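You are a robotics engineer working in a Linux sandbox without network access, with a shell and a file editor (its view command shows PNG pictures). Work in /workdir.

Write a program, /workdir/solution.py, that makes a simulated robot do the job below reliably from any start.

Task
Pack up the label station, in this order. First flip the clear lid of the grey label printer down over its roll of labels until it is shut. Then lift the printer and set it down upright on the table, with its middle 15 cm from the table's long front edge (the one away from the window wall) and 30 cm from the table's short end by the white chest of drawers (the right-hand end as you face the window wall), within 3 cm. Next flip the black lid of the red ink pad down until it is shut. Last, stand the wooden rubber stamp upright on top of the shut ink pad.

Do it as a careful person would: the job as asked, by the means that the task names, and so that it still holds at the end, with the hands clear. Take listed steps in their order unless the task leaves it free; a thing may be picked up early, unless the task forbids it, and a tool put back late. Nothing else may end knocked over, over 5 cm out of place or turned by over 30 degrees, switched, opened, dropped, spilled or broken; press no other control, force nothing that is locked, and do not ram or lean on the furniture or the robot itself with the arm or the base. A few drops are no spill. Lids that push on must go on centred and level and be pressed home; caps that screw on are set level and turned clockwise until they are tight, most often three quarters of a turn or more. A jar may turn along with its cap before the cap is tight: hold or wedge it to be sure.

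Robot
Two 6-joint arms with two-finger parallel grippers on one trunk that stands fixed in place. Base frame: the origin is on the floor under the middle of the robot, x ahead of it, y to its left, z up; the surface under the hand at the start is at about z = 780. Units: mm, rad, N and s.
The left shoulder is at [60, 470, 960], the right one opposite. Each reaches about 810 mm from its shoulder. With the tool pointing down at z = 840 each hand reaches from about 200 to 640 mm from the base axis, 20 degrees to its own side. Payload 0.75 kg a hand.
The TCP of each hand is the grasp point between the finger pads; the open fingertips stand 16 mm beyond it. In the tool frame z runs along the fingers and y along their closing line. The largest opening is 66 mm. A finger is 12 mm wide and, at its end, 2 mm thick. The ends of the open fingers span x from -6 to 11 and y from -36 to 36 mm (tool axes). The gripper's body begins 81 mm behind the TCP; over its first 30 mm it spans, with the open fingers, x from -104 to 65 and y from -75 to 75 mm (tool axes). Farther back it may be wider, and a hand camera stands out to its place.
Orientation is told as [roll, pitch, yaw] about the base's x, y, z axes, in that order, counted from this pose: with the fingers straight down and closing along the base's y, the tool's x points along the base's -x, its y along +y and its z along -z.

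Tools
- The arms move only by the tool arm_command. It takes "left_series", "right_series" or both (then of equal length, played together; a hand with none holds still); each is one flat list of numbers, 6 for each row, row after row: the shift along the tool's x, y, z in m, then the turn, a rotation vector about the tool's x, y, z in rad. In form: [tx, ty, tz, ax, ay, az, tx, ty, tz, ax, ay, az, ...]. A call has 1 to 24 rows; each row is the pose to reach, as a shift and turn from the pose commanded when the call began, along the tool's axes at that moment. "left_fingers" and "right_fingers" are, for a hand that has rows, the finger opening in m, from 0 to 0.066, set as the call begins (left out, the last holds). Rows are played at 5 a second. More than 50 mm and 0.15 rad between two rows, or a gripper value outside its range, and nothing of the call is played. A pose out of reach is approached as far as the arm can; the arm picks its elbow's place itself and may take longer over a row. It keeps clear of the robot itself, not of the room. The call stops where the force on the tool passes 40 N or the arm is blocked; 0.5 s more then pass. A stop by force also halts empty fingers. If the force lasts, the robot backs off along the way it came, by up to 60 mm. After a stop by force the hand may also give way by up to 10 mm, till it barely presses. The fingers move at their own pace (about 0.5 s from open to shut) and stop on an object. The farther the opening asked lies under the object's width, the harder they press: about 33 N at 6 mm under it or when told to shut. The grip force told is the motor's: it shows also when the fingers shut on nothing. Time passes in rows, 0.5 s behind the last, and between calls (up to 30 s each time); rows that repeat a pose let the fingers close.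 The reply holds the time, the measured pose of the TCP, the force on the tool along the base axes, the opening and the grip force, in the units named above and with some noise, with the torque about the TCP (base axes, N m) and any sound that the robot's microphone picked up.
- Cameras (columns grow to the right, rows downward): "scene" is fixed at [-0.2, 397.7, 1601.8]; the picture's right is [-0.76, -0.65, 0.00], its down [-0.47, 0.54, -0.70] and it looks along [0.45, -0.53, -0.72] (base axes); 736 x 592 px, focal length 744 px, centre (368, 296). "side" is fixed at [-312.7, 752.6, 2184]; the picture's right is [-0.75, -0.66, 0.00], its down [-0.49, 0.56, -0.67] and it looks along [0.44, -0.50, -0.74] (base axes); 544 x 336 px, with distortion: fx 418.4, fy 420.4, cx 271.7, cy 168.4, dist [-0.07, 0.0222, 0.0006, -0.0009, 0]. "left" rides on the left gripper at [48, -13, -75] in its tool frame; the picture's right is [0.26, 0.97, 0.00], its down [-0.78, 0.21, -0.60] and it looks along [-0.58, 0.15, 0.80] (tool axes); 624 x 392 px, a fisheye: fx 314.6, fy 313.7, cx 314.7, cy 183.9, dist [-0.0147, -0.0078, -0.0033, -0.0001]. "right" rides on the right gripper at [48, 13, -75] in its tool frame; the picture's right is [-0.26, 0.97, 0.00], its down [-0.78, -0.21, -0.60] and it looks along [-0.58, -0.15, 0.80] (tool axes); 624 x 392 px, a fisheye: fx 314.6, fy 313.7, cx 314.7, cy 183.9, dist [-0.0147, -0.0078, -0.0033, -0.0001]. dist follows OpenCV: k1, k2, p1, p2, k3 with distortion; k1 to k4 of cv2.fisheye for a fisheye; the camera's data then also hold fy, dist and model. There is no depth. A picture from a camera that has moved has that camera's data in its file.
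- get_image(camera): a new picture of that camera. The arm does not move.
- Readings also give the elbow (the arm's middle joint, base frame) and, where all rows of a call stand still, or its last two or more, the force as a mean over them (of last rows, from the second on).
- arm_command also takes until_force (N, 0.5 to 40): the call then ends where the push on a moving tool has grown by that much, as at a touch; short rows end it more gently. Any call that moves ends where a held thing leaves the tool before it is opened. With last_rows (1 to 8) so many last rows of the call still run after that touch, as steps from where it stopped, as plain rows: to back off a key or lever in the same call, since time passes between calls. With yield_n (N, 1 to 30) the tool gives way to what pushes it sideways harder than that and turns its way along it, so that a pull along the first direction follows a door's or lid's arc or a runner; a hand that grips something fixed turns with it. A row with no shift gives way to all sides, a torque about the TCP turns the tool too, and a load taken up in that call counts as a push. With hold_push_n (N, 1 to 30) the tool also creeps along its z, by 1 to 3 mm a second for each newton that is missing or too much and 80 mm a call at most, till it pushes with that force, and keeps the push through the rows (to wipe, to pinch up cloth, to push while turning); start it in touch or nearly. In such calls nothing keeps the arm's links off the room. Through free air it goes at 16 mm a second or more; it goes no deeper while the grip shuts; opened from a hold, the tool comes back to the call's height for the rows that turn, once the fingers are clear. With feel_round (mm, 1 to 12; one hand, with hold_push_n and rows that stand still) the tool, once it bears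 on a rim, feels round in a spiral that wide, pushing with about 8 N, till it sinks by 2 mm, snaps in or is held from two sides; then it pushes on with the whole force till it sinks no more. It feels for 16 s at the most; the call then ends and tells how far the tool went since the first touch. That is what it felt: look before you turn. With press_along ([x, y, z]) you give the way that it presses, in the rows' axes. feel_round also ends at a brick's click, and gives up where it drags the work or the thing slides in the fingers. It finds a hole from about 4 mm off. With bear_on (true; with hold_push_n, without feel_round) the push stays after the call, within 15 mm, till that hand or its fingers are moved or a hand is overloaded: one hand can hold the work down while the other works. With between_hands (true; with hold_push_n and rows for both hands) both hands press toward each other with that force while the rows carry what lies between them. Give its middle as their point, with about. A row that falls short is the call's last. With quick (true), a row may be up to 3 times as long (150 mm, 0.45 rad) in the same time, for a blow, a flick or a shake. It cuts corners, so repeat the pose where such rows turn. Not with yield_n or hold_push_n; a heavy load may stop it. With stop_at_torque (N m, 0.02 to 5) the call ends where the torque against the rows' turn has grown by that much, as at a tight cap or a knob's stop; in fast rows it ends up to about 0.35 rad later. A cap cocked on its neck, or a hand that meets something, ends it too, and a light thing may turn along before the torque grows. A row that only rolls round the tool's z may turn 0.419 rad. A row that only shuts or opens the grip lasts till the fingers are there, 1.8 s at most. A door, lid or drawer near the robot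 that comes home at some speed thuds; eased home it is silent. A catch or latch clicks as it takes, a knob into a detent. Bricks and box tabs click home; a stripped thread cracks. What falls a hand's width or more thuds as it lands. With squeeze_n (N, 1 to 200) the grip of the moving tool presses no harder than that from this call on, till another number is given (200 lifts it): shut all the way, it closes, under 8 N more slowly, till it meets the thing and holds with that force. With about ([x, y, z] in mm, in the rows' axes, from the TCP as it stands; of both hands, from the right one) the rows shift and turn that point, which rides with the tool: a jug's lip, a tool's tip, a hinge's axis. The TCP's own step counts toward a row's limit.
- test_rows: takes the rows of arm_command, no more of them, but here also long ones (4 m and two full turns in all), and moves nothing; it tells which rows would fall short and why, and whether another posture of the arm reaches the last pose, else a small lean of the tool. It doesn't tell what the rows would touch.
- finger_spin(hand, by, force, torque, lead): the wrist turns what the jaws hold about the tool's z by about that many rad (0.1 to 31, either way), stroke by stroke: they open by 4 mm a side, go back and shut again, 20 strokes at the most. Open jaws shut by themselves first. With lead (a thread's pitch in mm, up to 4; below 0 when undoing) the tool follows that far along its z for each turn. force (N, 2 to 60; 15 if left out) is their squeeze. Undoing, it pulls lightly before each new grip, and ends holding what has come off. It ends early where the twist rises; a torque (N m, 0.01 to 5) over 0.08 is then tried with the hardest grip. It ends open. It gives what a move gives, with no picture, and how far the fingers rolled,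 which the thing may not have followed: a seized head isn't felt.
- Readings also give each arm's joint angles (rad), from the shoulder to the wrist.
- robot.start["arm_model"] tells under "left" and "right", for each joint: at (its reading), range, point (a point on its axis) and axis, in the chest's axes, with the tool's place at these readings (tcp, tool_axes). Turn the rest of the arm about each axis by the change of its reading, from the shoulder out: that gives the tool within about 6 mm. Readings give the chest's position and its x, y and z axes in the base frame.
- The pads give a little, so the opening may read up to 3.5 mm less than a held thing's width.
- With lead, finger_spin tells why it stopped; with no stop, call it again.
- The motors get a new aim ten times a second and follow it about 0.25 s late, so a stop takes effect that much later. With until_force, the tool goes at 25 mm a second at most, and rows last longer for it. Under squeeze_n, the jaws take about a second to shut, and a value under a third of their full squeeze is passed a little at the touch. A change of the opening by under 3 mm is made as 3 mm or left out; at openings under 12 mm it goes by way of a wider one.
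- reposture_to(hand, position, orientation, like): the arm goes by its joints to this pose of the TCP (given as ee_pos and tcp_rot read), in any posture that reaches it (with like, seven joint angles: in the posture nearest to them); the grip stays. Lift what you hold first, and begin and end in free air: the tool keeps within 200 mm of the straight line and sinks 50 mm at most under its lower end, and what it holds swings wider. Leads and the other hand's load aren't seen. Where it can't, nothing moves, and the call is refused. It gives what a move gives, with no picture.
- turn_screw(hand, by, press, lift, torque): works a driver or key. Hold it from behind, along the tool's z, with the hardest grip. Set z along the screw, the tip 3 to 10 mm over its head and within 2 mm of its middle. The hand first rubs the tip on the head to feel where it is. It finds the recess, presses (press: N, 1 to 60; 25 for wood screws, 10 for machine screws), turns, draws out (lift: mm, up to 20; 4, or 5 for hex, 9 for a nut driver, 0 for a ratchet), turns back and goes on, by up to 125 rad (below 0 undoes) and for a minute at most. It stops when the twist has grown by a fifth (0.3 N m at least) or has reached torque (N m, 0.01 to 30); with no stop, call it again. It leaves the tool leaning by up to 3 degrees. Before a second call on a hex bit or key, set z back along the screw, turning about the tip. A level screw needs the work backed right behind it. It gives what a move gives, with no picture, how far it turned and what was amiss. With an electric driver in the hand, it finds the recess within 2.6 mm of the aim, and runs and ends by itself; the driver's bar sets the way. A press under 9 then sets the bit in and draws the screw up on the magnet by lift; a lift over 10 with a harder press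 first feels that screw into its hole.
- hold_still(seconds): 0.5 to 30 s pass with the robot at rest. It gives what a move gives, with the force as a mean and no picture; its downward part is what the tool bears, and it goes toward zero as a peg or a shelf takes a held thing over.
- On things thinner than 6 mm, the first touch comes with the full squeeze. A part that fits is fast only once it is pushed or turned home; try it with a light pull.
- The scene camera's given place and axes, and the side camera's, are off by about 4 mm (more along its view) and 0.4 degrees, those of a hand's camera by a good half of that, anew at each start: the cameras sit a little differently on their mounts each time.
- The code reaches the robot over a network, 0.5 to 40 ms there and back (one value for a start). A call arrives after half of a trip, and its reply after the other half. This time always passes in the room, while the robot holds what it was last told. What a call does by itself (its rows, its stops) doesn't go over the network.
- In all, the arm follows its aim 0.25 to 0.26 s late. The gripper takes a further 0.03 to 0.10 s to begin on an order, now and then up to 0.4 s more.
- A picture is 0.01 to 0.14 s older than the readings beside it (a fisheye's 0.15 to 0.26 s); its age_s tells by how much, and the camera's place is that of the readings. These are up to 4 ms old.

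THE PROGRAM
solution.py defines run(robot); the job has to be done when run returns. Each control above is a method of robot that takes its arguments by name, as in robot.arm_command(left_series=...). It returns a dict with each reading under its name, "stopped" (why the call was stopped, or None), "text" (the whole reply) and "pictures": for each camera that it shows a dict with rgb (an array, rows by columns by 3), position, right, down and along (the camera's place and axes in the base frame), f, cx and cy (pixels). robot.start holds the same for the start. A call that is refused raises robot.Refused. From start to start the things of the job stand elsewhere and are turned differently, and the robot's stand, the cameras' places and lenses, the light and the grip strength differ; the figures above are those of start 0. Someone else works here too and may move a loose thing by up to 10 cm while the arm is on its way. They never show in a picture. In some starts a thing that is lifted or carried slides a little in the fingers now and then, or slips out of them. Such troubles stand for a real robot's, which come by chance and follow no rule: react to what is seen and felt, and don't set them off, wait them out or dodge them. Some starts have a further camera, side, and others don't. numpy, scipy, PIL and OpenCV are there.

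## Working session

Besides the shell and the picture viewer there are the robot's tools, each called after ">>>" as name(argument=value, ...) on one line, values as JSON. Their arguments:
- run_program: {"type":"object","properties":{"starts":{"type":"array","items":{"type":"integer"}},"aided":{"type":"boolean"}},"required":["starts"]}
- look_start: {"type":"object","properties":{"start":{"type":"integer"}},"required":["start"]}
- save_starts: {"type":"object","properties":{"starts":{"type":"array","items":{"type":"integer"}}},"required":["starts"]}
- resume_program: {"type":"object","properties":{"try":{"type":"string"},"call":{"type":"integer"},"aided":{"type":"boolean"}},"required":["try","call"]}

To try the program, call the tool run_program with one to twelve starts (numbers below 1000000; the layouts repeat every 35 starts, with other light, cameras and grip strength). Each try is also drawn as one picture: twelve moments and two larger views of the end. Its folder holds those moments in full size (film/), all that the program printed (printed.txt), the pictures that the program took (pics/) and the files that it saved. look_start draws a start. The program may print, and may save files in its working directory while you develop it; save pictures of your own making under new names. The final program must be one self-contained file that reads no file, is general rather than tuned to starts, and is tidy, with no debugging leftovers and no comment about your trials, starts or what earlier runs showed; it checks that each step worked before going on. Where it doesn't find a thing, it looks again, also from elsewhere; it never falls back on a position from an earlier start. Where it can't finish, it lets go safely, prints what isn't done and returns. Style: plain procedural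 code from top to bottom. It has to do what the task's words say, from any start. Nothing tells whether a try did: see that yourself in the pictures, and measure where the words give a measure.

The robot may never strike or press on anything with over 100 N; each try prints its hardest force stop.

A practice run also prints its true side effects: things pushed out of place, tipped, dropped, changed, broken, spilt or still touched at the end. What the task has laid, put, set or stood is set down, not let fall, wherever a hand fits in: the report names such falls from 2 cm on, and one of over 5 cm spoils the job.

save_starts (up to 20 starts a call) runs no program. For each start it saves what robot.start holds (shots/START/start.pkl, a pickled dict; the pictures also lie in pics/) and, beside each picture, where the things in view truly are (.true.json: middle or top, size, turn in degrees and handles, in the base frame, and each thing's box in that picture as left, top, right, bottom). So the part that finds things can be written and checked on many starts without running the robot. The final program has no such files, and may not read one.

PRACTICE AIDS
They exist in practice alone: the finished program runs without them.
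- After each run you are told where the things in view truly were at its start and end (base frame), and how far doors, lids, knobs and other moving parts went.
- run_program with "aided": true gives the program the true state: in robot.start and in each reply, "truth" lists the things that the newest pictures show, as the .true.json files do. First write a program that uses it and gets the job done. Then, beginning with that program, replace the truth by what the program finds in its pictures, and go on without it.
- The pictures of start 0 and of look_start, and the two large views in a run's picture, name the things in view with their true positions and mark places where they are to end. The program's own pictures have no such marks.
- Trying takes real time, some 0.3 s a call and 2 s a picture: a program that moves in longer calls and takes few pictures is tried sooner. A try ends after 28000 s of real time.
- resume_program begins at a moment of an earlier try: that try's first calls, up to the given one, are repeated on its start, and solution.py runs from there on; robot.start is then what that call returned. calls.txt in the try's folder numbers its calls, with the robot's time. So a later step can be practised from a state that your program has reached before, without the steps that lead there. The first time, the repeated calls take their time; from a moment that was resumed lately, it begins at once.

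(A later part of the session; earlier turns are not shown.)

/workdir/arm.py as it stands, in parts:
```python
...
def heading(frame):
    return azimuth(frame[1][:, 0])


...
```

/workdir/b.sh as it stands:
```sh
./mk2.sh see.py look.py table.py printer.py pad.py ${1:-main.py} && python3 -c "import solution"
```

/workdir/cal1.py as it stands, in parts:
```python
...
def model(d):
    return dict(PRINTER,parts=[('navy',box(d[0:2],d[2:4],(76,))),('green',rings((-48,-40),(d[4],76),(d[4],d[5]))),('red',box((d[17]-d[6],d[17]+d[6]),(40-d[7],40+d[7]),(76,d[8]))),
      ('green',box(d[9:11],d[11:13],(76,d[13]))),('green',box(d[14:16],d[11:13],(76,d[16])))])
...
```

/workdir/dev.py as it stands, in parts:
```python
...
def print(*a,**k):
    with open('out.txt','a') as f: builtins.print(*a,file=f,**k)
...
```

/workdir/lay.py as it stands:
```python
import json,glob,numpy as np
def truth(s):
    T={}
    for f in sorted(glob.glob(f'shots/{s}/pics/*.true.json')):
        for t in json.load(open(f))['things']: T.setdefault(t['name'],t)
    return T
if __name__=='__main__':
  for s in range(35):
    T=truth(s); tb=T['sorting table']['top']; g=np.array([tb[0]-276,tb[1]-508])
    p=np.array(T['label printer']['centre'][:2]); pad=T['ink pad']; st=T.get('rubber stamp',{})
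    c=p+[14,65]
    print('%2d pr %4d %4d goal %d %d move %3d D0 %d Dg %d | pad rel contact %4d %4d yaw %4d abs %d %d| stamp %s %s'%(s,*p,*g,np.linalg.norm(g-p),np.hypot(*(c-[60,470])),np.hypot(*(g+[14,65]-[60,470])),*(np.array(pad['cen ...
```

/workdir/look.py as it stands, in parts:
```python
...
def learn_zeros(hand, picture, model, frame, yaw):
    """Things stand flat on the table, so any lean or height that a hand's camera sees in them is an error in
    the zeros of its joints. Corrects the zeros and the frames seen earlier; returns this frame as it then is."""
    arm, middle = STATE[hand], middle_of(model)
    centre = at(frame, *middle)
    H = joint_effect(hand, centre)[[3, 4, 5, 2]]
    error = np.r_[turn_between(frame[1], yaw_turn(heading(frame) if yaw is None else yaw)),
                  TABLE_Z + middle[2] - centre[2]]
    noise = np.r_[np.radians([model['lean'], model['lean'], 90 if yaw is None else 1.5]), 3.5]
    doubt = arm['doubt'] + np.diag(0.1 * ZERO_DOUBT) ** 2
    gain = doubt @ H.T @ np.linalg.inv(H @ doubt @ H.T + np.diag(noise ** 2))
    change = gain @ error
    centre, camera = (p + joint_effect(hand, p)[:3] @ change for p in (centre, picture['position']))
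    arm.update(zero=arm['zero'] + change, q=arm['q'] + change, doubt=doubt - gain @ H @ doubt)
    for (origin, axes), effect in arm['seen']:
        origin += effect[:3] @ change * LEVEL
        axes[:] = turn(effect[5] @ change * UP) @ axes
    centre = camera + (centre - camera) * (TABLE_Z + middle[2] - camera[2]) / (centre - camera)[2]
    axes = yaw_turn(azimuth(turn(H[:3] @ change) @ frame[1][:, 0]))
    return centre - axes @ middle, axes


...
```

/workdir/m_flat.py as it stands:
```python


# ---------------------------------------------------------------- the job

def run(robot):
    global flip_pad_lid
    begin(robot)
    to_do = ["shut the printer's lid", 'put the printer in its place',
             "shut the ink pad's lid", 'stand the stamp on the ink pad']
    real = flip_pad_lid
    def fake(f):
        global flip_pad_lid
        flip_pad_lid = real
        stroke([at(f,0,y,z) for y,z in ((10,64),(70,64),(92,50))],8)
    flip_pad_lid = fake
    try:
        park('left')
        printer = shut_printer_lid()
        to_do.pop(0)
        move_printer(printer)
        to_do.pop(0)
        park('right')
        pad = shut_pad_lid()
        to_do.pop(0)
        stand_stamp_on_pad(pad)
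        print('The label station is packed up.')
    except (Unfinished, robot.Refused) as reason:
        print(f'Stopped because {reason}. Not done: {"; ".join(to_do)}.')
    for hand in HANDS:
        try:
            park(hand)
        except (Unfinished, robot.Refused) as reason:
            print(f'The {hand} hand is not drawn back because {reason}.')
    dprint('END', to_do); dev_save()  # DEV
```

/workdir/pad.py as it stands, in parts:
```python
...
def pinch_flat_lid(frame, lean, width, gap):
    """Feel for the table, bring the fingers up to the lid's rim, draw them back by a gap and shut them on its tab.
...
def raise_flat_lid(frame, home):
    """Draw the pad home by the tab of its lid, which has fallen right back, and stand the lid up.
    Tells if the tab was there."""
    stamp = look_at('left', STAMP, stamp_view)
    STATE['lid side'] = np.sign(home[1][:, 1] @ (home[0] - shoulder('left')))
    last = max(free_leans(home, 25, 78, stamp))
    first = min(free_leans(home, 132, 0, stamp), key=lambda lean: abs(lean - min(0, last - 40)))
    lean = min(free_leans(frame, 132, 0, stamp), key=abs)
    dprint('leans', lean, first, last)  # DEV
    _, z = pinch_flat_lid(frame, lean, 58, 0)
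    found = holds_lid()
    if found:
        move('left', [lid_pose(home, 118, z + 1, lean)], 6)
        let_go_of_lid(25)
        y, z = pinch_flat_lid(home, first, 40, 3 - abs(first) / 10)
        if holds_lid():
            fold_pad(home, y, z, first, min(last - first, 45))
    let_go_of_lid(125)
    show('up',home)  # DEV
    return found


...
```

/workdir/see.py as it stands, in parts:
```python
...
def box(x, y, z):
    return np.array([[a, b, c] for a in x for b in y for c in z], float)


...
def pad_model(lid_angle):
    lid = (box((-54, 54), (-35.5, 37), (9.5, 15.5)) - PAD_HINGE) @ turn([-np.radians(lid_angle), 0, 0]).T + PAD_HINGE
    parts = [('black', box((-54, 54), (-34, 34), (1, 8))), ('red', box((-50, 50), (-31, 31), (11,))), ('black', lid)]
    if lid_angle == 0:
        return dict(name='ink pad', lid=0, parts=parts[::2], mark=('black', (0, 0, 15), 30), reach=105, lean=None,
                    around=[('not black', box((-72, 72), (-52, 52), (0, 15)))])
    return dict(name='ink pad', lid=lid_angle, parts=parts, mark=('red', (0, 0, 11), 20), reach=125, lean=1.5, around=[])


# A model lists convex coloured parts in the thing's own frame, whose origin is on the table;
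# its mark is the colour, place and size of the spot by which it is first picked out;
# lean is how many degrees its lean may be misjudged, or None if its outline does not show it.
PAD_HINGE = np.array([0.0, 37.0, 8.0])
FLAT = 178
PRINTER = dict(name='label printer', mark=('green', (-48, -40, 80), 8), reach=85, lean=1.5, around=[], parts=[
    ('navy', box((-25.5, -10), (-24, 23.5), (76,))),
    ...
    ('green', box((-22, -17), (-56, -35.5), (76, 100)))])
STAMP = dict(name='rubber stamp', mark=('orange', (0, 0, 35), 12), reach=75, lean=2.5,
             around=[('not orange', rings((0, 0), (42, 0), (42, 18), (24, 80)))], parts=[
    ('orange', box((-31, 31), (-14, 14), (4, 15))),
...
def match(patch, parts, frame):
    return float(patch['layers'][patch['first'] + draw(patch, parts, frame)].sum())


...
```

>>> run_program(starts=[5042,5043,5047,5053,5063,5065], aided=true)

```text
start 5042: the program ran to its end; ended at 374 s after 289 calls; force stops 0; side effects: none; picture: runs/088_start5042/film.png
truly, at the start (base frame, mm): printer lid middle [559.0, -88.0, 890.0], turned to 105.0 degrees (shut 0.0, open 105.0); label printer middle [411.0, -88.0, 820.0], turned -90.0 degrees; sorting table top [656.0, 307.0, 780.0], turned -90.0 degrees; ink pad lid middle [363.0, 214.0, 822.0], turned to 100.3 degrees (shut 0.0, open 178.0); rubber stamp middle [272.0, 399.0, 819.0], turned -124.0 degrees; ink pad middle [323.0, 187.0, 787.0], turned -56.0 degrees; printer power switch middle [362.0, -48.0, 859.0], turned to -12.0 degrees (shut -12.0, open 12.0); mailing bag middle [615.0, 291.0, 793.0], turned -164.0 degrees; label roll middle [455.0, -88.0, 828.0], turned 0.0 degrees; print key middle [363.0, -128.0, 858.0], slid to -0.0 (shut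 0.0, open 3.0); printer lid latch middle [398.0, -133.0, 864.0], slid to -0.0 (shut 0.0, open 6.0)
truly, at the end (base frame, mm): printer lid middle [410.0, -192.0, 868.0], turned to 0.2 degrees (shut 0.0, open 105.0); label printer middle [355.0, -192.0, 820.0], turned -90.0 degrees; sorting table top [656.0, 307.0, 780.0], turned -90.0 degrees; ink pad lid middle [337.0, 198.0, 794.0], turned to -0.0 degrees (shut 0.0, open 178.0); rubber stamp middle [340.0, 197.0, 835.0], turned -150.0 degrees; ink pad middle [336.0, 197.0, 787.0], turned -58.0 degrees; printer lid latch middle [343.0, -237.0, 864.0], slid to -0.0 (shut 0.0, open 6.0); print key middle [308.0, -232.0, 858.0], slid to -0.0 (shut 0.0, open 3.0); printer power switch middle [307.0, -152.0, 859.0], turned to -12.0 degrees (shut -12.0, open 12.0); label roll middle [416.0, -189.0, 828.0], turned -180.0 degrees; mailing bag middle [647.0, 525.0, 795.0], turned -70.0 degrees; mailing bag middle [615.0, 291.0, 793.0], turned -164.0 degrees; delivery card middle [580.0, -210.0, 780.0], turned -90.0 degrees
truly, parts that move: printer lid turns from 0 (shut) to 105 (open) degrees: 105 at the start, -0 to 105 on the way, 0.2 at the end; ink pad lid turns from 0 (shut) to 178 (open) degrees: 100.3 at the start, -0 to 178 on the way, -0 at the end; printer power switch turns from -12 (shut) to 12 (open) degrees: -12 at the start, -12 to -12 on the way, -12 at the end; print key slides from 0 (shut) to 3 (open) mm: -0 at the start, -0 to -0 on the way, -0 at the end; printer lid latch slides from 0 (shut) to 6 (open) mm: -0 at the start, -0 to 3.8 on the way, -0 at the end; parcel scale tare button slides from 0 (shut) to 2 (open) mm: -0 at the start, -0 to -0 on the way, -0 at the end; clear key slides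 from 0 (shut) to 3 (open) mm: -0 at the start, -0 to -0 on the way, -0 at the end; booking dial turns from -45 (shut) to 45 (open) degrees: 45 at the start, 45 to 45 on the way, 45 at the end
The label station is packed up.

start 5043: the program ran to its end; ended at 352 s after 244 calls; force stops 0; side effects: none; picture: runs/088_start5043/film.png
truly, at the start (base frame, mm): printer lid middle [550.0, -68.0, 890.0], turned to 105.0 degrees (shut 0.0, open 105.0); label printer middle [402.0, -68.0, 820.0], turned -90.0 degrees; sorting table top [706.0, 307.0, 780.0], turned -90.0 degrees; ink pad lid middle [382.0, 201.0, 822.0], turned to 100.3 degrees (shut 0.0, open 178.0); rubber stamp middle [427.0, 405.0, 819.0], turned 173.0 degrees; ink pad middle [354.0, 161.0, 787.0], turned -36.0 degrees; printer power switch middle [353.0, -28.0, 859.0], turned to -12.0 degrees (shut -12.0, open 12.0); label roll middle [446.0, -68.0, 828.0], turned 0.0 degrees; print key middle [354.0, -108.0, 858.0], slid to -0.0 (shut 0.0, open 3.0); printer lid latch middle [389.0, -113.0, 864.0], slid to -0.0 (shut 0.0, open 6.0); mailing bag middle [665.0, 291.0, 793.0], turned -164.0 degrees
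truly, at the end (base frame, mm): printer lid middle [482.0, -204.0, 868.0], turned to 0.1 degrees (shut 0.0, open 105.0); label printer middle [427.0, -202.0, 820.0], turned -92.0 degrees; sorting table top [706.0, 307.0, 780.0], turned -90.0 degrees; ink pad lid middle [354.0, 158.0, 794.0], turned to -0.0 degrees (shut 0.0, open 178.0); rubber stamp middle [353.0, 155.0, 835.0], turned 136.0 degrees; ink pad middle [354.0, 157.0, 787.0], turned -46.0 degrees; print key middle [377.0, -240.0, 858.0], slid to -0.0 (shut 0.0, open 3.0); printer lid latch middle [412.0, -246.0, 864.0], slid to -0.0 (shut 0.0, open 6.0); printer power switch middle [380.0, -160.0, 859.0], turned to -12.0 degrees (shut -12.0, open 12.0); label roll middle [488.0, -205.0, 828.0], turned 178.0 degrees; mailing bag middle [697.0, 525.0, 795.0], turned -70.0 degrees
truly, parts that move: printer lid turns from 0 (shut) to 105 (open) degrees: 105 at the start, -0 to 105 on the way, 0.1 at the end; ink pad lid turns from 0 (shut) to 178 (open) degrees: 100.3 at the start, -0 to 178 on the way, -0 at the end; printer power switch turns from -12 (shut) to 12 (open) degrees: -12 at the start, -12 to -12 on the way, -12 at the end; print key slides from 0 (shut) to 3 (open) mm: -0 at the start, -0 to -0 on the way, -0 at the end; printer lid latch slides from 0 (shut) to 6 (open) mm: -0 at the start, -0 to 2.4 on the way, -0 at the end; parcel scale tare button slides from 0 (shut) to 2 (open) mm: -0 at the start, -0 to -0 on the way, -0 at the end; clear key slides from 0 (shut) to 3 (open) mm: -0 at the start, -0 to -0 on the way, -0 at the end
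The label station is packed up.

start 5047: the program ran to its end; ended at 222 s after 152 calls; force stops 0; side effects: none; picture: runs/088_start5047/film.png
truly, at the start (base frame, mm): printer lid middle [498.0, -135.0, 890.0], turned to 105.0 degrees (shut 0.0, open 105.0); label printer middle [350.0, -135.0, 820.0], turned -90.0 degrees; sorting table top [656.0, 207.0, 780.0], turned -90.0 degrees; ink pad lid middle [337.0, 33.0, 822.0], turned to 100.3 degrees (shut 0.0, open 178.0); rubber stamp middle [346.0, 360.0, 819.0], turned 102.0 degrees; ink pad middle [381.0, 13.0, 787.0], turned 65.0 degrees; printer lid latch middle [337.0, -180.0, 864.0], slid to -0.0 (shut 0.0, open 6.0); print key middle [302.0, -175.0, 858.0], slid to -0.0 (shut 0.0, open 3.0); label roll middle [394.0, -135.0, 828.0], turned 0.0 degrees; printer power switch middle [301.0, -95.0, 859.0], turned to -12.0 degrees (shut -12.0, open 12.0); parcel scale tare button middle [605.0, -151.0, 809.0], slid to -0.0 (shut 0.0, open 2.0); delivery card middle [580.0, -310.0, 780.0], turned -90.0 degrees
truly, at the end (base frame, mm): printer lid middle [430.0, -301.0, 868.0], turned to -0.0 degrees (shut 0.0, open 105.0); label printer middle [375.0, -300.0, 820.0], turned -91.0 degrees; sorting table top [656.0, 207.0, 780.0], turned -90.0 degrees; ink pad lid middle [381.0, 10.0, 794.0], turned to -0.0 degrees (shut 0.0, open 178.0); rubber stamp middle [377.0, 12.0, 835.0], turned 68.0 degrees; ink pad middle [382.0, 10.0, 787.0], turned 63.0 degrees; printer lid latch middle [362.0, -345.0, 864.0], slid to -0.0 (shut 0.0, open 6.0); print key middle [327.0, -339.0, 858.0], slid to -0.0 (shut 0.0, open 3.0); printer power switch middle [327.0, -259.0, 859.0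], turned to -12.0 degrees (shut -12.0, open 12.0); label roll middle [436.0, -301.0, 828.0], turned 179.0 degrees; delivery card middle [580.0, -310.0, 780.0], turned -90.0 degrees; mailing bag middle [647.0, 425.0, 795.0], turned -70.0 degrees
truly, parts that move: printer lid turns from 0 (shut) to 105 (open) degrees: 105 at the start, -0 to 105 on the way, -0 at the end; ink pad lid turns from 0 (shut) to 178 (open) degrees: 100.3 at the start, -0 to 178 on the way, -0 at the end; printer lid latch slides from 0 (shut) to 6 (open) mm: -0 at the start, -0 to 1.4 on the way, -0 at the end; print key slides from 0 (shut) to 3 (open) mm: -0 at the start, -0 to -0 on the way, -0 at the end; printer power switch turns from -12 (shut) to 12 (open) degrees: -12 at the start, -12 to -12 on the way, -12 at the end; parcel scale tare button slides from 0 (shut) to 2 (open) mm: -0 at the start, -0 to -0 on the way, -0 at the end
The label station is packed up.

start 5053: the program ran to its end; ended at 352 s after 231 calls; force stops 0; side effects: none; picture: runs/088_start5053/film.png
truly, at the start (base frame, mm): printer lid middle [465.0, -125.0, 890.0], turned to 105.0 degrees (shut 0.0, open 105.0); label printer middle [317.0, -125.0, 820.0], turned -90.0 degrees; sorting table top [656.0, 257.0, 780.0], turned -90.0 degrees; ink pad lid middle [431.0, 24.0, 822.0], turned to 100.3 degrees (shut 0.0, open 178.0); rubber stamp middle [283.0, 319.0, 819.0], turned -146.0 degrees; ink pad middle [407.0, 65.0, 787.0], turned -150.0 degrees; printer lid latch middle [304.0, -170.0, 864.0], slid to -0.0 (shut 0.0, open 6.0); print key middle [269.0, -165.0, 858.0], slid to -0.0 (shut 0.0, open 3.0); printer power switch middle [268.0, -85.0, 859.0], turned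 to -12.0 degrees (shut -12.0, open 12.0); label roll middle [361.0, -125.0, 828.0], turned 0.0 degrees; parcel scale tare button middle [605.0, -101.0, 809.0], slid to -0.0 (shut 0.0, open 2.0); delivery card middle [580.0, -260.0, 780.0], turned -90.0 degrees
truly, at the end (base frame, mm): printer lid middle [423.0, -250.0, 868.0], turned to -0.0 degrees (shut 0.0, open 105.0); label printer middle [368.0, -249.0, 820.0], turned -91.0 degrees; sorting table top [656.0, 257.0, 780.0], turned -90.0 degrees; ink pad lid middle [404.0, 79.0, 794.0], turned to -0.0 degrees (shut 0.0, open 178.0); rubber stamp middle [408.0, 78.0, 835.0], turned -161.0 degrees; ink pad middle [404.0, 80.0, 787.0], turned -149.0 degrees; printer lid latch middle [355.0, -294.0, 864.0], slid to -0.0 (shut 0.0, open 6.0); print key middle [320.0, -288.0, 858.0], slid to -0.0 (shut 0.0, open 3.0); printer power switch middle [320.0, -208.0, 859.0], turned to -12.0 degrees (shut -12.0, open 12.0); label roll middle [423.0, -250.0, 828.0], turned 179.0 degrees; delivery card middle [580.0, -260.0, 780.0], turned -90.0 degrees; mailing bag middle [647.0, 475.0, 795.0], turned -70.0 degrees
truly, parts that move: printer lid turns from 0 (shut) to 105 (open) degrees: 105 at the start, -0 to 105 on the way, -0 at the end; ink pad lid turns from 0 (shut) to 178 (open) degrees: 100.3 at the start, -0 to 178 on the way, -0 at the end; printer lid latch slides from 0 (shut) to 6 (open) mm: -0 at the start, -0 to 1.7 on the way, -0 at the end; print key slides from 0 (shut) to 3 (open) mm: -0 at the start, -0 to -0 on the way, -0 at the end; printer power switch turns from -12 (shut) to 12 (open) degrees: -12 at the start, -12 to -12 on the way, -12 at the end; parcel scale tare button slides from 0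 (shut) to 2 (open) mm: -0 at the start, -0 to -0 on the way, -0 at the end
The label station is packed up.

start 5063: the program ran to its end; ended at 500 s after 282 calls; force stops 0; side effects: none; picture: runs/088_start5063/film.png
truly, at the start (base frame, mm): printer lid middle [580.0, -172.0, 890.0], turned to 105.0 degrees (shut 0.0, open 105.0); label printer middle [432.0, -172.0, 820.0], turned -90.0 degrees; sorting table top [706.0, 208.0, 780.0], turned -90.0 degrees; ink pad lid middle [485.0, 78.0, 822.0], turned to 100.3 degrees (shut 0.0, open 178.0); rubber stamp middle [460.0, 239.0, 819.0], turned 94.0 degrees; ink pad middle [440.0, 59.0, 787.0], turned -67.0 degrees; print key middle [384.0, -212.0, 858.0], slid to -0.0 (shut 0.0, open 3.0); printer power switch middle [383.0, -132.0, 859.0], turned to -12.0 degrees (shut -12.0, open 12.0); printer lid latch middle [419.0, -217.0, 864.0], slid to -0.0 (shut 0.0, open 6.0); label roll middle [476.0, -172.0, 828.0], turned 0.0 degrees; mailing bag middle [665.0, 191.0, 793.0], turned -164.0 degrees
truly, at the end (base frame, mm): printer lid middle [482.0, -305.0, 868.0], turned to -0.0 degrees (shut 0.0, open 105.0); label printer middle [427.0, -304.0, 820.0], turned -91.0 degrees; sorting table top [706.0, 208.0, 780.0], turned -90.0 degrees; ink pad lid middle [431.0, 59.0, 794.0], turned to -0.0 degrees (shut 0.0, open 178.0); rubber stamp middle [433.0, 57.0, 835.0], turned 76.0 degrees; ink pad middle [430.0, 59.0, 787.0], turned -71.0 degrees; print key middle [379.0, -344.0, 858.0], slid to -0.0 (shut 0.0, open 3.0); printer lid latch middle [414.0, -349.0, 864.0], slid to -0.0 (shut 0.0, open 6.0); printer power switch middle [379.0, -264.0, 859.0], turned to -12.0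 degrees (shut -12.0, open 12.0); label roll middle [472.0, -303.0, 828.0], turned -1.0 degrees; delivery card middle [630.0, -310.0, 780.0], turned -90.0 degrees
truly, parts that move: printer lid turns from 0 (shut) to 105 (open) degrees: 105 at the start, -0 to 105 on the way, -0 at the end; ink pad lid turns from 0 (shut) to 178 (open) degrees: 100.3 at the start, -0 to 178 on the way, -0 at the end; print key slides from 0 (shut) to 3 (open) mm: -0 at the start, -0 to -0 on the way, -0 at the end; printer power switch turns from -12 (shut) to 12 (open) degrees: -12 at the start, -12 to -12 on the way, -12 at the end; printer lid latch slides from 0 (shut) to 6 (open) mm: -0 at the start, -0 to 3.3 on the way, -0 at the end; parcel scale tare button slides from 0 (shut) to 2 (open) mm: -0 at the start, -0 to -0 on the way, -0 at the end; clear key slides from 0 (shut) to 3 (open) mm: -0 at the start, -0 to -0 on the way, -0 at the end; booking dial turns from -45 (shut) to 45 (open) degrees: 45 at the start, 45 to 45 on the way, 45 at the end
The label station is packed up.

start 5065: the program ran to its end; ended at 528 s after 320 calls; force stops 2, the hardest at 40 N; side effects: ink pad was pushed out of place; picture: runs/088_start5065/film.png
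truly, at the start (base frame, mm): printer lid middle [594.0, -93.0, 890.0], turned to 105.0 degrees (shut 0.0, open 105.0); label printer middle [446.0, -93.0, 820.0], turned -90.0 degrees; sorting table top [656.0, 208.0, 780.0], turned -90.0 degrees; ink pad lid middle [369.0, 21.0, 822.0], turned to 100.3 degrees (shut 0.0, open 178.0); rubber stamp middle [270.0, 193.0, 819.0], turned 54.0 degrees; ink pad middle [381.0, 68.0, 787.0], turned 166.0 degrees; print key middle [398.0, -133.0, 858.0], slid to -0.0 (shut 0.0, open 3.0); printer lid latch middle [433.0, -138.0, 864.0], slid to -0.0 (shut 0.0, open 6.0); printer power switch middle [397.0, -53.0, 859.0], turned to -12.0 degrees (shut -12.0, open 12.0); label roll middle [490.0, -93.0, 828.0], turned 0.0 degrees; mailing bag middle [615.0, 191.0, 793.0], turned -164.0 degrees; parcel scale tare button middle [605.0, -151.0, 809.0], slid to -0.0 (shut 0.0, open 2.0)
truly, at the end (base frame, mm): printer lid middle [434.0, -315.0, 868.0], turned to -0.0 degrees (shut 0.0, open 105.0); label printer middle [379.0, -316.0, 820.0], turned -88.0 degrees; sorting table top [656.0, 208.0, 780.0], turned -90.0 degrees; ink pad lid middle [424.0, 92.0, 784.0], turned to 178.0 degrees (shut 0.0, open 178.0); rubber stamp middle [270.0, 193.0, 819.0], turned 54.0 degrees; ink pad middle [447.0, 160.0, 787.0], turned 161.0 degrees; printer lid latch middle [368.0, -361.0, 864.0], slid to -0.0 (shut 0.0, open 6.0); print key middle [332.0, -357.0, 858.0], slid to -0.0 (shut 0.0, open 3.0); printer power switch middle [329.0, -277.0, 859.0], turned to -12.0 degrees (shut -12.0, open 12.0); label roll middle [440.0, -314.0, 828.0], turned -178.0 degrees; delivery card middle [580.0, -310.0, 780.0], turned -90.0 degrees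; mailing bag middle [647.0, 425.0, 795.0], turned -70.0 degrees
truly, parts that move: printer lid turns from 0 (shut) to 105 (open) degrees: 105 at the start, -0 to 105 on the way, -0 at the end; ink pad lid turns from 0 (shut) to 178 (open) degrees: 100.3 at the start, 100.3 to 178 on the way, 178 at the end; print key slides from 0 (shut) to 3 (open) mm: -0 at the start, -0 to -0 on the way, -0 at the end; printer lid latch slides from 0 (shut) to 6 (open) mm: -0 at the start, -0 to 1.6 on the way, -0 at the end; printer power switch turns from -12 (shut) to 12 (open) degrees: -12 at the start, -12 to -12 on the way, -12 at the end; parcel scale tare button slides from 0 (shut) to 2 (open) mm: -0 at the start, -0 to -0 on the way, -0 at the end; clear key slides from 0 (shut) to 3 (open) mm: -0 at the start, -0 to -0 on the way, -0 at the end; booking dial turns from -45 (shut) to 45 (open) degrees: 45 at the start, 45 to 45 on the way, 45 at the end
Stopped because the ink pad's lid does not shut. Not done: shut the ink pad's lid; stand the stamp on the ink pad.
```

```bash
cd /workdir && grep -v "ik short" runs/088_start5065/out.txt | awk '/pad  /{p=1} p' | grep -v mount | cut -c1-170 | head -70
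```

```text
  t123 scene pad     q0.76 at  375   62  780 yaw  165 lean 0.0 lid 100/100 | true  381   68 yaw 166 tilt 0
  t127 left  pad     q0.92 at  390   77  776 yaw  164 lean 3.6 lid 100/100 | true  381   68 yaw 166 tilt 0 zero  0.0  0.0  0.0  0.0  0.0  0.0
    ->  389   61 165
  t129 left  pad     q0.85 at  389   61  779 yaw  166 lean 1.4 lid 100/100 | true  381   68 yaw 166 tilt 0 zero -0.1 -0.2 -0.1  2.0 -1.7  0.9
    ->  386   58 166
down   t135 tip  386   48  845 d489 e  3  -1   1 F  1   0   3 lag -7  -4 -12 w0.0 g18 
pushed t138 tip  365  -30  831 d540 e  2   1   1 F-12  21   0 lag -7  -5   5 w0.0 g18 
  t141 left  pad     q0.82 at  386   58  780 yaw  165 lean 0.0 lid 178/178 | true  381   68 yaw 166 tilt 0 zero -0.0 -0.2 -0.2  2.6 -1.8  0.8
    ->  386   58 165
  t141 scene stamp   q0.81 at  264  188  780 yaw -117 lean 0.0 | true  270  193 yaw 54 tilt 0
  t145 left  stamp   q0.95 at  278  183  776 yaw -125 lean 1.4 | true  270  193 yaw 54 tilt 0 zero -0.0 -0.2 -0.2  2.6 -1.8  0.8
    ->  279  186 -121
  t146 left  stamp   q0.95 at  280  185  778 yaw -123 lean 1.0 | true  270  193 yaw 54 tilt 0 zero -0.6 -0.3 -0.3  2.8 -1.6  4.0
    ->  279  185 -123
leans 20 20 50
table tip    0  136    4 F  10 -11  16 w 58.6 g 1.9 pad   10   -5    7 (166.0, 0) lid 178.0
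in tip   -0  111    7 F  15 -22  -6 w 57.8 g 0.1 pad    4  -25    7 (162.0, 0) lid 178.0
shut tip    1  111    4 F   0  -0   9 w 0.0 g 18.0 pad    3  -28    7 (162.0, 0) lid 178.0
up tip   -2  109  123 F  -1   1  -9 w 43.7 g 0.0 pad    3  -29    7 (161.0, 0) lid 178.0
down   t196 tip  376  -23  845 d537 e  2   0   3 F  2  -4   7 lag -7  -3 -15 w0.0 g17 
pushed t203 tip  394   80  815 d463 e -0  -1  -1 F 12 -16  -4 lag -2  39 -15 w0.0 g17 
  t205 left  pad     q0.91 at  401   84  780 yaw  164 lean 0.0 lid 178/178 | true  392   90 yaw 161 tilt 0 zero -0.6 -0.3 -0.3  3.0 -1.5  4.0
    ->  401   84 164
  t208 left  pad     q0.83 at  403   84  780 yaw  164 lean 0.0 lid 178/178 | true  392   90 yaw 161 tilt 0 zero -0.6 -0.3 -0.3  3.0 -1.5  4.0
    ->  403   84 164
  t208 scene stamp   q0.81 at  264  188  780 yaw -119 lean 0.0 | true  270  193 yaw 54 tilt 0
  t211 left  stamp   q0.95 at  280  185  779 yaw -122 lean 1.2 | true  270  193 yaw 54 tilt 0 zero -0.6 -0.3 -0.3  3.0 -1.5  4.0
    ->  280  187 -121
  t213 left  stamp   q0.95 at  280  186  780 yaw -121 lean 0.9 | true  270  193 yaw 54 tilt 0 zero -0.8 -0.3 -0.3  3.0 -1.4  5.0
    ->  279  186 -121
leans 10 20 50
table tip    0  137    4 F  -5   7  12 w 57.0 g 0.0 pad   12   -2    7 (161.0, 0) lid 178.0
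in tip    1  112    5 F  17 -26  -4 w 58.1 g 0.0 pad    2  -21    7 (153.0, 0) lid 178.0
shut tip   -1  112    4 F   2  -3   7 w 0.0 g 17.9 pad    1  -25    7 (157.0, 0) lid 178.0
  >> ['stopped in row 1 (left hand): the force on the tool passed its limit at 40 N (the readings are from after the stop); the commanded pose is now the measured one']
up tip    5   89  138 F  -1   0  -9 w 34.0 g 0.1 pad  -10  -49    7 (157.0, 0) lid 178.0
down   t280 tip  381    2  843 d538 e -0  -0   1 F -6   7   2 lag -0 -17  -0 w0.0 g18 
pushed t287 tip  407  103  817 d472 e -1  -2   1 F 13 -14  -5 lag  3  19  -2 w0.0 g18 
  t289 left  pad     q0.92 at  417  106  780 yaw  162 lean 0.0 lid 178/178 | true  408  110 yaw 157 tilt 0 zero -0.8 -0.3 -0.3  3.1 -1.3  5.0
    ->  417  106 162
  t292 left  pad     q0.84 at  419  105  780 yaw  161 lean 0.0 lid 178/178 | true  408  110 yaw 157 tilt 0 zero -0.8 -0.3 -0.3  3.1 -1.3  5.0
    ->  419  105 161
  t292 scene stamp   q0.80 at  264  189  780 yaw -118 lean 0.0 | true  270  193 yaw 54 tilt 0
  t295 left  stamp   q0.95 at  280  187  780 yaw -120 lean 1.0 | true  270  193 yaw 54 tilt 0 zero -0.8 -0.3 -0.3  3.1 -1.3  5.0
    ->  279  188 -120
  t297 left  stamp   q0.95 at  280  186  779 yaw -120 lean 0.4 | true  270  193 yaw 54 tilt 0 zero -0.9 -0.3 -0.4  3.2 -1.2  5.6
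    ->  279  186 -120
leans 5 20 50
table tip    0  136    4 F  -1   2  12 w 56.4 g 0.0 pad   11   -1    7 (157.0, 0) lid 178.0
in tip    2  113    6 F  17 -26  -5 w 57.8 g 0.1 pad    4  -18    7 (150.0, 0) lid 178.0
  >> ['stopped in row 1 (left hand): the force on the tool passed its limit at 40 N (the readings are from after the stop); the commanded pose is now the measured one']
shut tip   -1  112    3 F   8 -13   2 w 0.0 g 0.0 pad    3  -20    7 (163.0, 1) lid 178.0
up tip   -6   66  139 F  -2   1  -8 w 44.0 g 0.1 pad  -21  -65    7 (154.0, 0) lid 178.0
down   t362 tip  392   25  842 d538 e -0   1   0 F -4   5   2 lag  1 -16   0 w0.0 g16 
pushed t369 tip  424  123  816 d482 e -1  -2  -0 F 14 -13  -5 lag  3  22  -5 w0.0 g16 
  t371 left  pad     q0.91 at  431  123  780 yaw  160 lean 0.0 lid 178/178 | true  421  125 yaw 154 tilt 0 zero -0.9 -0.3 -0.4  3.3 -1.2  5.6
    ->  431  123 160
  t374 left  pad     q0.84 at  432  122  780 yaw  160 lean 0.0 lid 178/178 | true  421  125 yaw 154 tilt 0 zero -0.9 -0.3 -0.4  3.3 -1.2  5.6
    ->  432  122 160
  t374 scene stamp   q0.81 at  264  188  780 yaw -120 lean 0.0 | true  270  193 yaw 54 tilt 0
  t377 left  stamp   q0.95 at  279  187  778 yaw -120 lean 0.3 | true  270  193 yaw 54 tilt 0 zero -0.9 -0.3 -0.4  3.3 -1.2  5.6
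    ->  278  188 -120
  t379 left  stamp   q0.95 at  279  186  780 yaw -120 lean 0.4 | true  270  193 yaw 54 tilt 0 zero -0.9 -0.3 -0.4  3.3 -1.1  5.8
    ->  278  187 -120
leans 5 20 50
table tip   -1  136    3 F   4  -5  11 w 57.0 g 0.1 pad   12    1    7 (154.0, 0) lid 178.0
in tip   -4  113    9 F  16 -23  -4 w 57.8 g 0.0 pad    6  -19    7 (152.0, 0) lid 178.0
shut tip   -1  112    3 F   8  -9  10 w 0.0 g 17.4 pad    6  -21    7 (158.0, 0) lid 178.0
up tip   -9   46  120 F  -2   1  -8 w 44.6 g 0.1 pad  -31  -86    7 (158.0, 0) lid 178.0
down   t431 tip  404   42  843 d538 e  1   1   1 F -4   5   3 lag  0 -18   1 w0.0 g18 
```

View /workdir/runs/088_start5065/film.png

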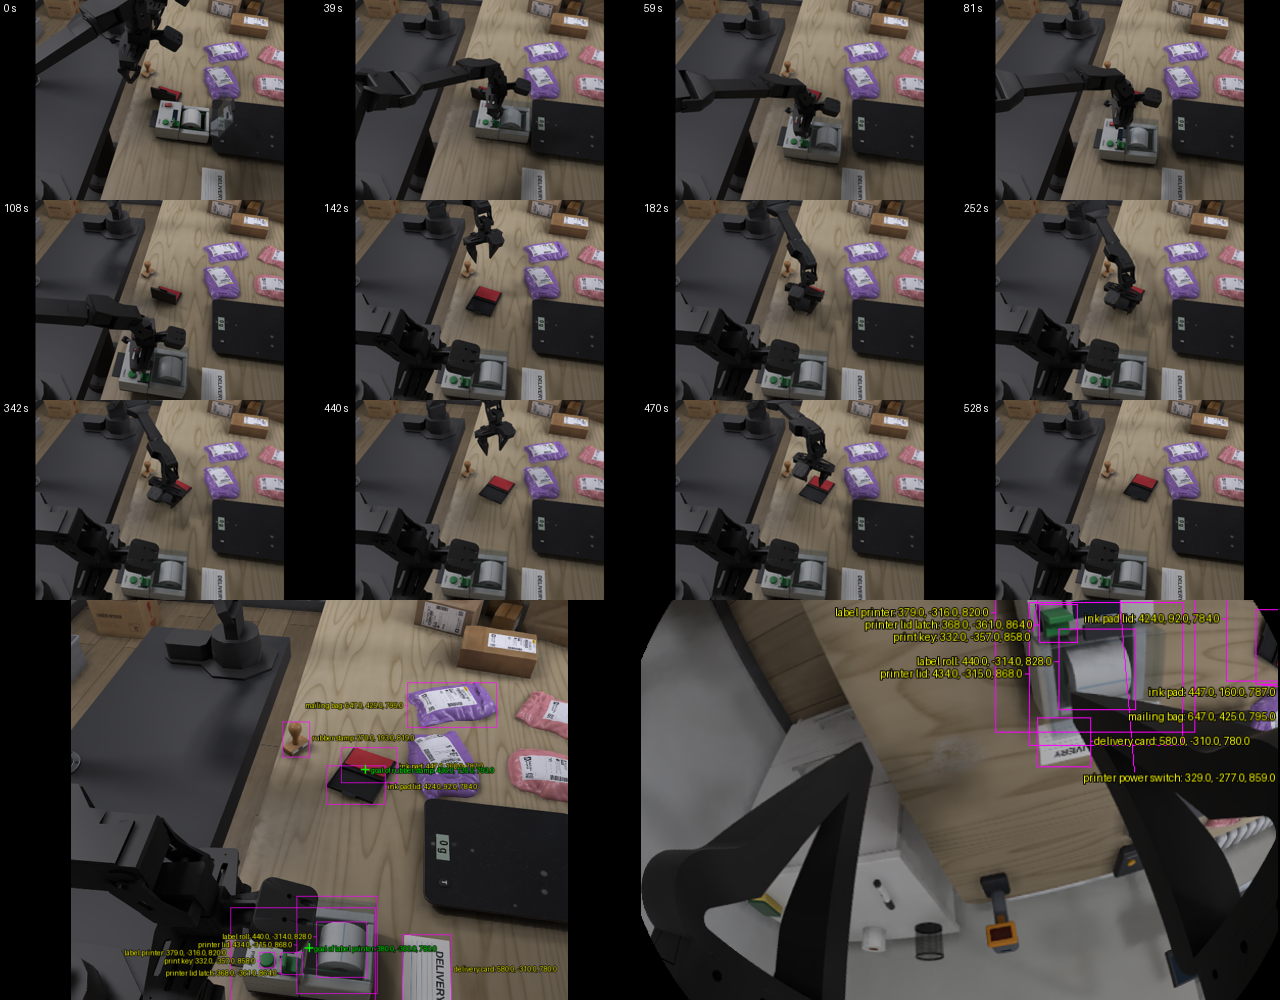

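```bash
cd /workdir && python3 - <<'P'
import glob,re,numpy as np
from lay import truth
E={}
for d in sorted(glob.glob('runs/0[4-8]*')):
    try: L=open(d+'/out.txt').read().split('\n')
    except: continue
    s=int(d.split('start')[1]); T=truth(s%35); seen=set()
    for l in L:
        m=re.match(r'  t\s*(\d+) (scene|side)\s+(\w+)\s+q(\S+) at\s+(\S+)\s+(\S+)\s+\S+ yaw\s+(\S+)',l)
        if m and (m[2],m[3]) not in seen:
            seen.add((m[2],m[3]))
            n={'printer':'label printer','pad':'ink pad','stamp':'rubber stamp'}[m[3]]
            if n not in T: continue
            if np.linalg.norm(np.array([float(m[5]),float(m[6])])-T[n]['centre'][:2])>25: continue
            e=(float(m[7])-T[n]['yaw']-90*(m[3]=='printer')+90)%180-90
            E.setdefault((m[2],m[3]),{})[s]=e
for k,v in E.items():
    v=np.array(list(v.values())); print(k,len(v),'mean %.1f sd %.1f'%(v.mean(),v.std()),np.percentile(np.abs(v),[50,90,100]))
P
```

```text
('scene', 'printer') 80 mean 0.8 sd 0.7 [1. 2. 3.]
('scene', 'pad') 77 mean -1.1 sd 13.0 [ 1.  2. 82.]
('scene', 'stamp') 77 mean 1.2 sd 10.9 [ 2.   7.8 85. ]
('side', 'printer') 2 mean 1.0 sd 1.0 [1.  1.8 2. ]
('side', 'pad') 11 mean -1.5 sd 5.9 [ 1. 11. 15.]
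('side', 'stamp') 2 mean 3.0 sd 4.0 [4.  6.4 7. ]
```

```bash
cd /workdir && python3 - <<'P'
s=open('see.py').read()
s=s.replace("""    if lid_angle == 0:
        return dict(name='ink pad', lid=0, parts=parts[::2], mark=('black', (0, 0, 15), 30), reach=105, lean=None,
                    around=[('not black', box((-72, 72), (-52, 52), (0, 15)))])
    return dict(name='ink pad', lid=lid_angle, parts=parts, mark=('red', (0, 0, 11), 20), reach=125, lean=1.5, around=[])
""","""    if lid_angle == 0:
        return dict(name='ink pad', lid=0, mark=('black', (0, 0, 15), 30), reach=105, lean=None,
                    around=[('not black', box((-72, 72), (-52, 52), (0, 15)))], parts=parts[::2])
    return dict(name='ink pad', lid=lid_angle, mark=('red', (0, 0, 11), 20), reach=125, lean=1.5, yaw=1.5,
                around=[], parts=parts)
""")
s=s.replace("""# lean is how many degrees its lean may be misjudged, or None if its outline does not show it.
""","""# lean is how many degrees its lean may be misjudged, or None if its outline does not show it;
# yaw is how many degrees a fixed camera may misjudge its heading.
""")
s=s.replace("reach=85, lean=1.5, around=[], parts=[","reach=85, lean=1.5, yaw=1.5, around=[], parts=[")
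s=s.replace("reach=75, lean=2.5,\n","reach=75, lean=2.5, yaw=8,\n")
open('see.py','w').write(s)
s=open('look.py').read()
s=s.replace("90 if yaw is None else 1.5]","90 if yaw is None else model['yaw']]")
open('look.py','w').write(s)
s=open('pad.py').read()
s=s.replace("pinch_flat_lid(frame, lean, 58, 0)","pinch_flat_lid(frame, lean, 63, 0)")
open('pad.py','w').write(s)
P
grep -n "yaw=" see.py; ./b.sh m_flat.py
```

```text
23:    return dict(name='ink pad', lid=lid_angle, mark=('red', (0, 0, 11), 20), reach=125, lean=1.5, yaw=1.5,
33:PRINTER = dict(name='label printer', mark=('green', (-48, -40, 80), 8), reach=85, lean=1.5, yaw=1.5, around=[], parts=[
39:STAMP = dict(name='rubber stamp', mark=('orange', (0, 0, 35), 12), reach=75, lean=2.5, yaw=8,
```

>>> run_program(starts=[5065,5048,5051,5056], aided=true)

```text
start 5065: the program ran to its end; ended at 266 s after 176 calls; force stops 0; side effects: none; picture: runs/089_start5065/film.png
truly, at the start (base frame, mm): printer lid middle [594.0, -93.0, 890.0], turned to 105.0 degrees (shut 0.0, open 105.0); label printer middle [446.0, -93.0, 820.0], turned -90.0 degrees; sorting table top [656.0, 208.0, 780.0], turned -90.0 degrees; ink pad lid middle [369.0, 21.0, 822.0], turned to 100.3 degrees (shut 0.0, open 178.0); rubber stamp middle [270.0, 193.0, 819.0], turned 54.0 degrees; ink pad middle [381.0, 68.0, 787.0], turned 166.0 degrees; print key middle [398.0, -133.0, 858.0], slid to -0.0 (shut 0.0, open 3.0); printer lid latch middle [433.0, -138.0, 864.0], slid to -0.0 (shut 0.0, open 6.0); printer power switch middle [397.0, -53.0, 859.0], turned to -12.0 degrees (shut -12.0, open 12.0); label roll middle [490.0, -93.0, 828.0], turned 0.0 degrees; mailing bag middle [615.0, 191.0, 793.0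], turned -164.0 degrees; parcel scale tare button middle [605.0, -151.0, 809.0], slid to -0.0 (shut 0.0, open 2.0)
truly, at the end (base frame, mm): printer lid middle [434.0, -311.0, 868.0], turned to -0.0 degrees (shut 0.0, open 105.0); label printer middle [379.0, -312.0, 820.0], turned -89.0 degrees; sorting table top [656.0, 208.0, 780.0], turned -90.0 degrees; ink pad lid middle [365.0, 61.0, 794.0], turned to -0.0 degrees (shut 0.0, open 178.0); rubber stamp middle [370.0, 60.0, 835.0], turned 54.0 degrees; ink pad middle [365.0, 62.0, 787.0], turned 180.0 degrees; printer lid latch middle [367.0, -357.0, 864.0], slid to -0.0 (shut 0.0, open 6.0); print key middle [332.0, -353.0, 858.0], slid to -0.0 (shut 0.0, open 3.0); printer power switch middle [330.0, -273.0, 859.0], turned to -12.0 degrees (shut -12.0, open 12.0); label roll middle [441.0, -309.0, 828.0], turned -179.0 degrees; delivery card middle [580.0, -310.0, 780.0], turned -90.0 degrees; mailing bag middle [647.0, 425.0, 795.0], turned -70.0 degrees
truly, parts that move: printer lid turns from 0 (shut) to 105 (open) degrees: 105 at the start, -0 to 105 on the way, -0 at the end; ink pad lid turns from 0 (shut) to 178 (open) degrees: 100.3 at the start, -0 to 100.3 on the way, -0 at the end; print key slides from 0 (shut) to 3 (open) mm: -0 at the start, -0 to -0 on the way, -0 at the end; printer lid latch slides from 0 (shut) to 6 (open) mm: -0 at the start, -0 to 1.7 on the way, -0 at the end; printer power switch turns from -12 (shut) to 12 (open) degrees: -12 at the start, -12 to -12 on the way, -12 at the end; parcel scale tare button slides from 0 (shut) to 2 (open) mm: -0 at the start, -0 to -0 on the way, -0 at the end; booking dial turns from -45 (shut) to 45 (open) degrees: 45 at the start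, 45 to 45 on the way, 45 at the end; clear key slides from 0 (shut) to 3 (open) mm: -0 at the start, -0 to -0 on the way, -0 at the end
The label station is packed up.

start 5048: the program ran to its end; ended at 162 s after 105 calls; force stops 0; side effects: none; picture: runs/089_start5048/film.png
truly, at the start (base frame, mm): printer lid middle [578.0, -139.0, 890.0], turned to 105.0 degrees (shut 0.0, open 105.0); label printer middle [430.0, -139.0, 820.0], turned -90.0 degrees; sorting table top [706.0, 307.0, 780.0], turned -90.0 degrees; ink pad lid middle [476.0, 179.0, 822.0], turned to 100.3 degrees (shut 0.0, open 178.0); rubber stamp middle [318.0, 245.0, 819.0], turned -43.0 degrees; ink pad middle [438.0, 209.0, 787.0], turned -128.0 degrees; printer power switch middle [381.0, -99.0, 859.0], turned to -12.0 degrees (shut -12.0, open 12.0); print key middle [382.0, -179.0, 858.0], slid to -0.0 (shut 0.0, open 3.0); printer lid latch middle [417.0, -184.0, 864.0], slid to -0.0 (shut 0.0, open 6.0); label roll middle [474.0, -139.0, 828.0], turned 0.0 degrees
truly, at the end (base frame, mm): printer lid middle [473.0, -189.0, 868.0], turned to 0.2 degrees (shut 0.0, open 105.0); label printer middle [418.0, -189.0, 820.0], turned -90.0 degrees; sorting table top [706.0, 307.0, 780.0], turned -90.0 degrees; ink pad lid middle [428.0, 178.0, 794.0], turned to -0.0 degrees (shut 0.0, open 178.0); rubber stamp middle [426.0, 181.0, 835.0], turned -41.0 degrees; ink pad middle [427.0, 179.0, 787.0], turned -125.0 degrees; printer lid latch middle [406.0, -234.0, 864.0], slid to -0.0 (shut 0.0, open 6.0); print key middle [371.0, -229.0, 858.0], slid to -0.0 (shut 0.0, open 3.0); printer power switch middle [370.0, -149.0, 859.0], turned to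 -12.0 degrees (shut -12.0, open 12.0); label roll middle [479.0, -189.0, 828.0], turned -180.0 degrees
truly, parts that move: printer lid turns from 0 (shut) to 105 (open) degrees: 105 at the start, -0 to 105 on the way, 0.2 at the end; ink pad lid turns from 0 (shut) to 178 (open) degrees: 100.3 at the start, -0 to 109.4 on the way, -0 at the end; printer power switch turns from -12 (shut) to 12 (open) degrees: -12 at the start, -12 to -12 on the way, -12 at the end; print key slides from 0 (shut) to 3 (open) mm: -0 at the start, -0 to -0 on the way, -0 at the end; printer lid latch slides from 0 (shut) to 6 (open) mm: -0 at the start, -0 to 3.7 on the way, -0 at the end; parcel scale tare button slides from 0 (shut) to 2 (open) mm: -0 at the start, -0 to -0 on the way, -0 at the end; clear key slides from 0 (shut) to 3 (open) mm: -0 at the start, -0 to -0 on the way, -0 at the end
The label station is packed up.

start 5051: the program ran to its end; ended at 515 s after 389 calls; force stops 0; side effects: none; picture: runs/089_start5051/film.png
truly, at the start (base frame, mm): printer lid middle [464.0, -26.0, 890.0], turned to 105.0 degrees (shut 0.0, open 105.0); label printer middle [316.0, -26.0, 820.0], turned -90.0 degrees; sorting table top [656.0, 258.0, 780.0], turned -90.0 degrees; ink pad lid middle [320.0, 79.0, 822.0], turned to 100.3 degrees (shut 0.0, open 178.0); rubber stamp middle [287.0, 280.0, 819.0], turned 30.0 degrees; ink pad middle [295.0, 120.0, 787.0], turned -148.0 degrees; printer lid latch middle [303.0, -71.0, 864.0], slid to -0.0 (shut 0.0, open 6.0); print key middle [268.0, -66.0, 858.0], slid to -0.0 (shut 0.0, open 3.0); label roll middle [360.0, -26.0, 828.0], turned 0.0 degrees; printer power switch middle [267.0,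 14.0, 859.0], turned to -12.0 degrees (shut -12.0, open 12.0); parcel scale tare button middle [605.0, -101.0, 809.0], slid to -0.0 (shut 0.0, open 2.0); delivery card middle [580.0, -260.0, 780.0], turned -90.0 degrees; mailing bag middle [615.0, 241.0, 793.0], turned -164.0 degrees
truly, at the end (base frame, mm): printer lid middle [426.0, -240.0, 868.0], turned to 0.1 degrees (shut 0.0, open 105.0); label printer middle [371.0, -240.0, 820.0], turned -91.0 degrees; sorting table top [656.0, 258.0, 780.0], turned -90.0 degrees; ink pad lid middle [324.0, 67.0, 784.0], turned to 178.0 degrees (shut 0.0, open 178.0); rubber stamp middle [287.0, 280.0, 819.0], turned 30.0 degrees; ink pad middle [288.0, 129.0, 787.0], turned -150.0 degrees; printer lid latch middle [358.0, -285.0, 864.0], slid to -0.0 (shut 0.0, open 6.0); print key middle [323.0, -279.0, 858.0], slid to -0.0 (shut 0.0, open 3.0); printer power switch middle [323.0, -199.0, 859.0], turned to -12.0 degrees (shut -12.0, open 12.0); label roll middle [432.0, -238.0, 828.0], turned 179.0 degrees; mailing bag middle [647.0, 475.0, 795.0], turned -70.0 degrees; delivery card middle [580.0, -260.0, 780.0], turned -90.0 degrees
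truly, parts that move: printer lid turns from 0 (shut) to 105 (open) degrees: 105 at the start, -0 to 105 on the way, 0.1 at the end; ink pad lid turns from 0 (shut) to 178 (open) degrees: 100.3 at the start, 100.3 to 178 on the way, 178 at the end; printer lid latch slides from 0 (shut) to 6 (open) mm: -0 at the start, -0 to 0.9 on the way, -0 at the end; print key slides from 0 (shut) to 3 (open) mm: -0 at the start, -0 to -0 on the way, -0 at the end; printer power switch turns from -12 (shut) to 12 (open) degrees: -12 at the start, -12 to -12 on the way, -12 at the end; parcel scale tare button slides from 0 (shut) to 2 (open) mm: -0 at the start, -0 to -0 on the way, -0 at the end
Stopped because the ink pad's lid does not shut. Not done: shut the ink pad's lid; stand the stamp on the ink pad.

start 5056: the program ran to its end; ended at 591 s after 395 calls; force stops 0; side effects: none; picture: runs/089_start5056/film.png
truly, at the start (base frame, mm): printer lid middle [563.0, -15.0, 890.0], turned to 105.0 degrees (shut 0.0, open 105.0); label printer middle [415.0, -15.0, 820.0], turned -90.0 degrees; sorting table top [756.0, 307.0, 780.0], turned -90.0 degrees; ink pad lid middle [498.0, 134.0, 822.0], turned to 100.3 degrees (shut 0.0, open 178.0); rubber stamp middle [396.0, 294.0, 819.0], turned 51.0 degrees; ink pad middle [457.0, 159.0, 787.0], turned -121.0 degrees; printer power switch middle [366.0, 25.0, 859.0], turned to -12.0 degrees (shut -12.0, open 12.0); print key middle [367.0, -55.0, 858.0], slid to -0.0 (shut 0.0, open 3.0); printer lid latch middle [402.0, -60.0, 864.0], slid to -0.0 (shut 0.0, open 6.0); label roll middle [459.0, -15.0, 828.0], turned 0.0 degrees
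truly, at the end (base frame, mm): printer lid middle [520.0, -194.0, 868.0], turned to 0.3 degrees (shut 0.0, open 105.0); label printer middle [465.0, -193.0, 820.0], turned -91.0 degrees; sorting table top [756.0, 307.0, 780.0], turned -90.0 degrees; ink pad lid middle [500.0, 129.0, 784.0], turned to 178.0 degrees (shut 0.0, open 178.0); rubber stamp middle [396.0, 294.0, 819.0], turned 51.0 degrees; ink pad middle [438.0, 166.0, 787.0], turned -121.0 degrees; print key middle [416.0, -233.0, 858.0], slid to -0.0 (shut 0.0, open 3.0); printer lid latch middle [452.0, -238.0, 864.0], slid to -0.0 (shut 0.0, open 6.0); printer power switch middle [417.0, -153.0, 859.0], turned to -12.0 degrees (shut -12.0, open 12.0); label roll middle [509.0, -191.0, 828.0], turned -1.0 degrees
truly, parts that move: printer lid turns from 0 (shut) to 105 (open) degrees: 105 at the start, -0 to 105 on the way, 0.3 at the end; ink pad lid turns from 0 (shut) to 178 (open) degrees: 100.3 at the start, 100.3 to 178 on the way, 178 at the end; printer power switch turns from -12 (shut) to 12 (open) degrees: -12 at the start, -12 to -12 on the way, -12 at the end; print key slides from 0 (shut) to 3 (open) mm: -0 at the start, -0 to -0 on the way, -0 at the end; printer lid latch slides from 0 (shut) to 6 (open) mm: -0 at the start, -0 to 3.4 on the way, -0 at the end; parcel scale tare button slides from 0 (shut) to 2 (open) mm: -0 at the start, -0 to -0 on the way, -0 at the end
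Stopped because the ink pad's lid does not shut. Not done: shut the ink pad's lid; stand the stamp on the ink pad.
```

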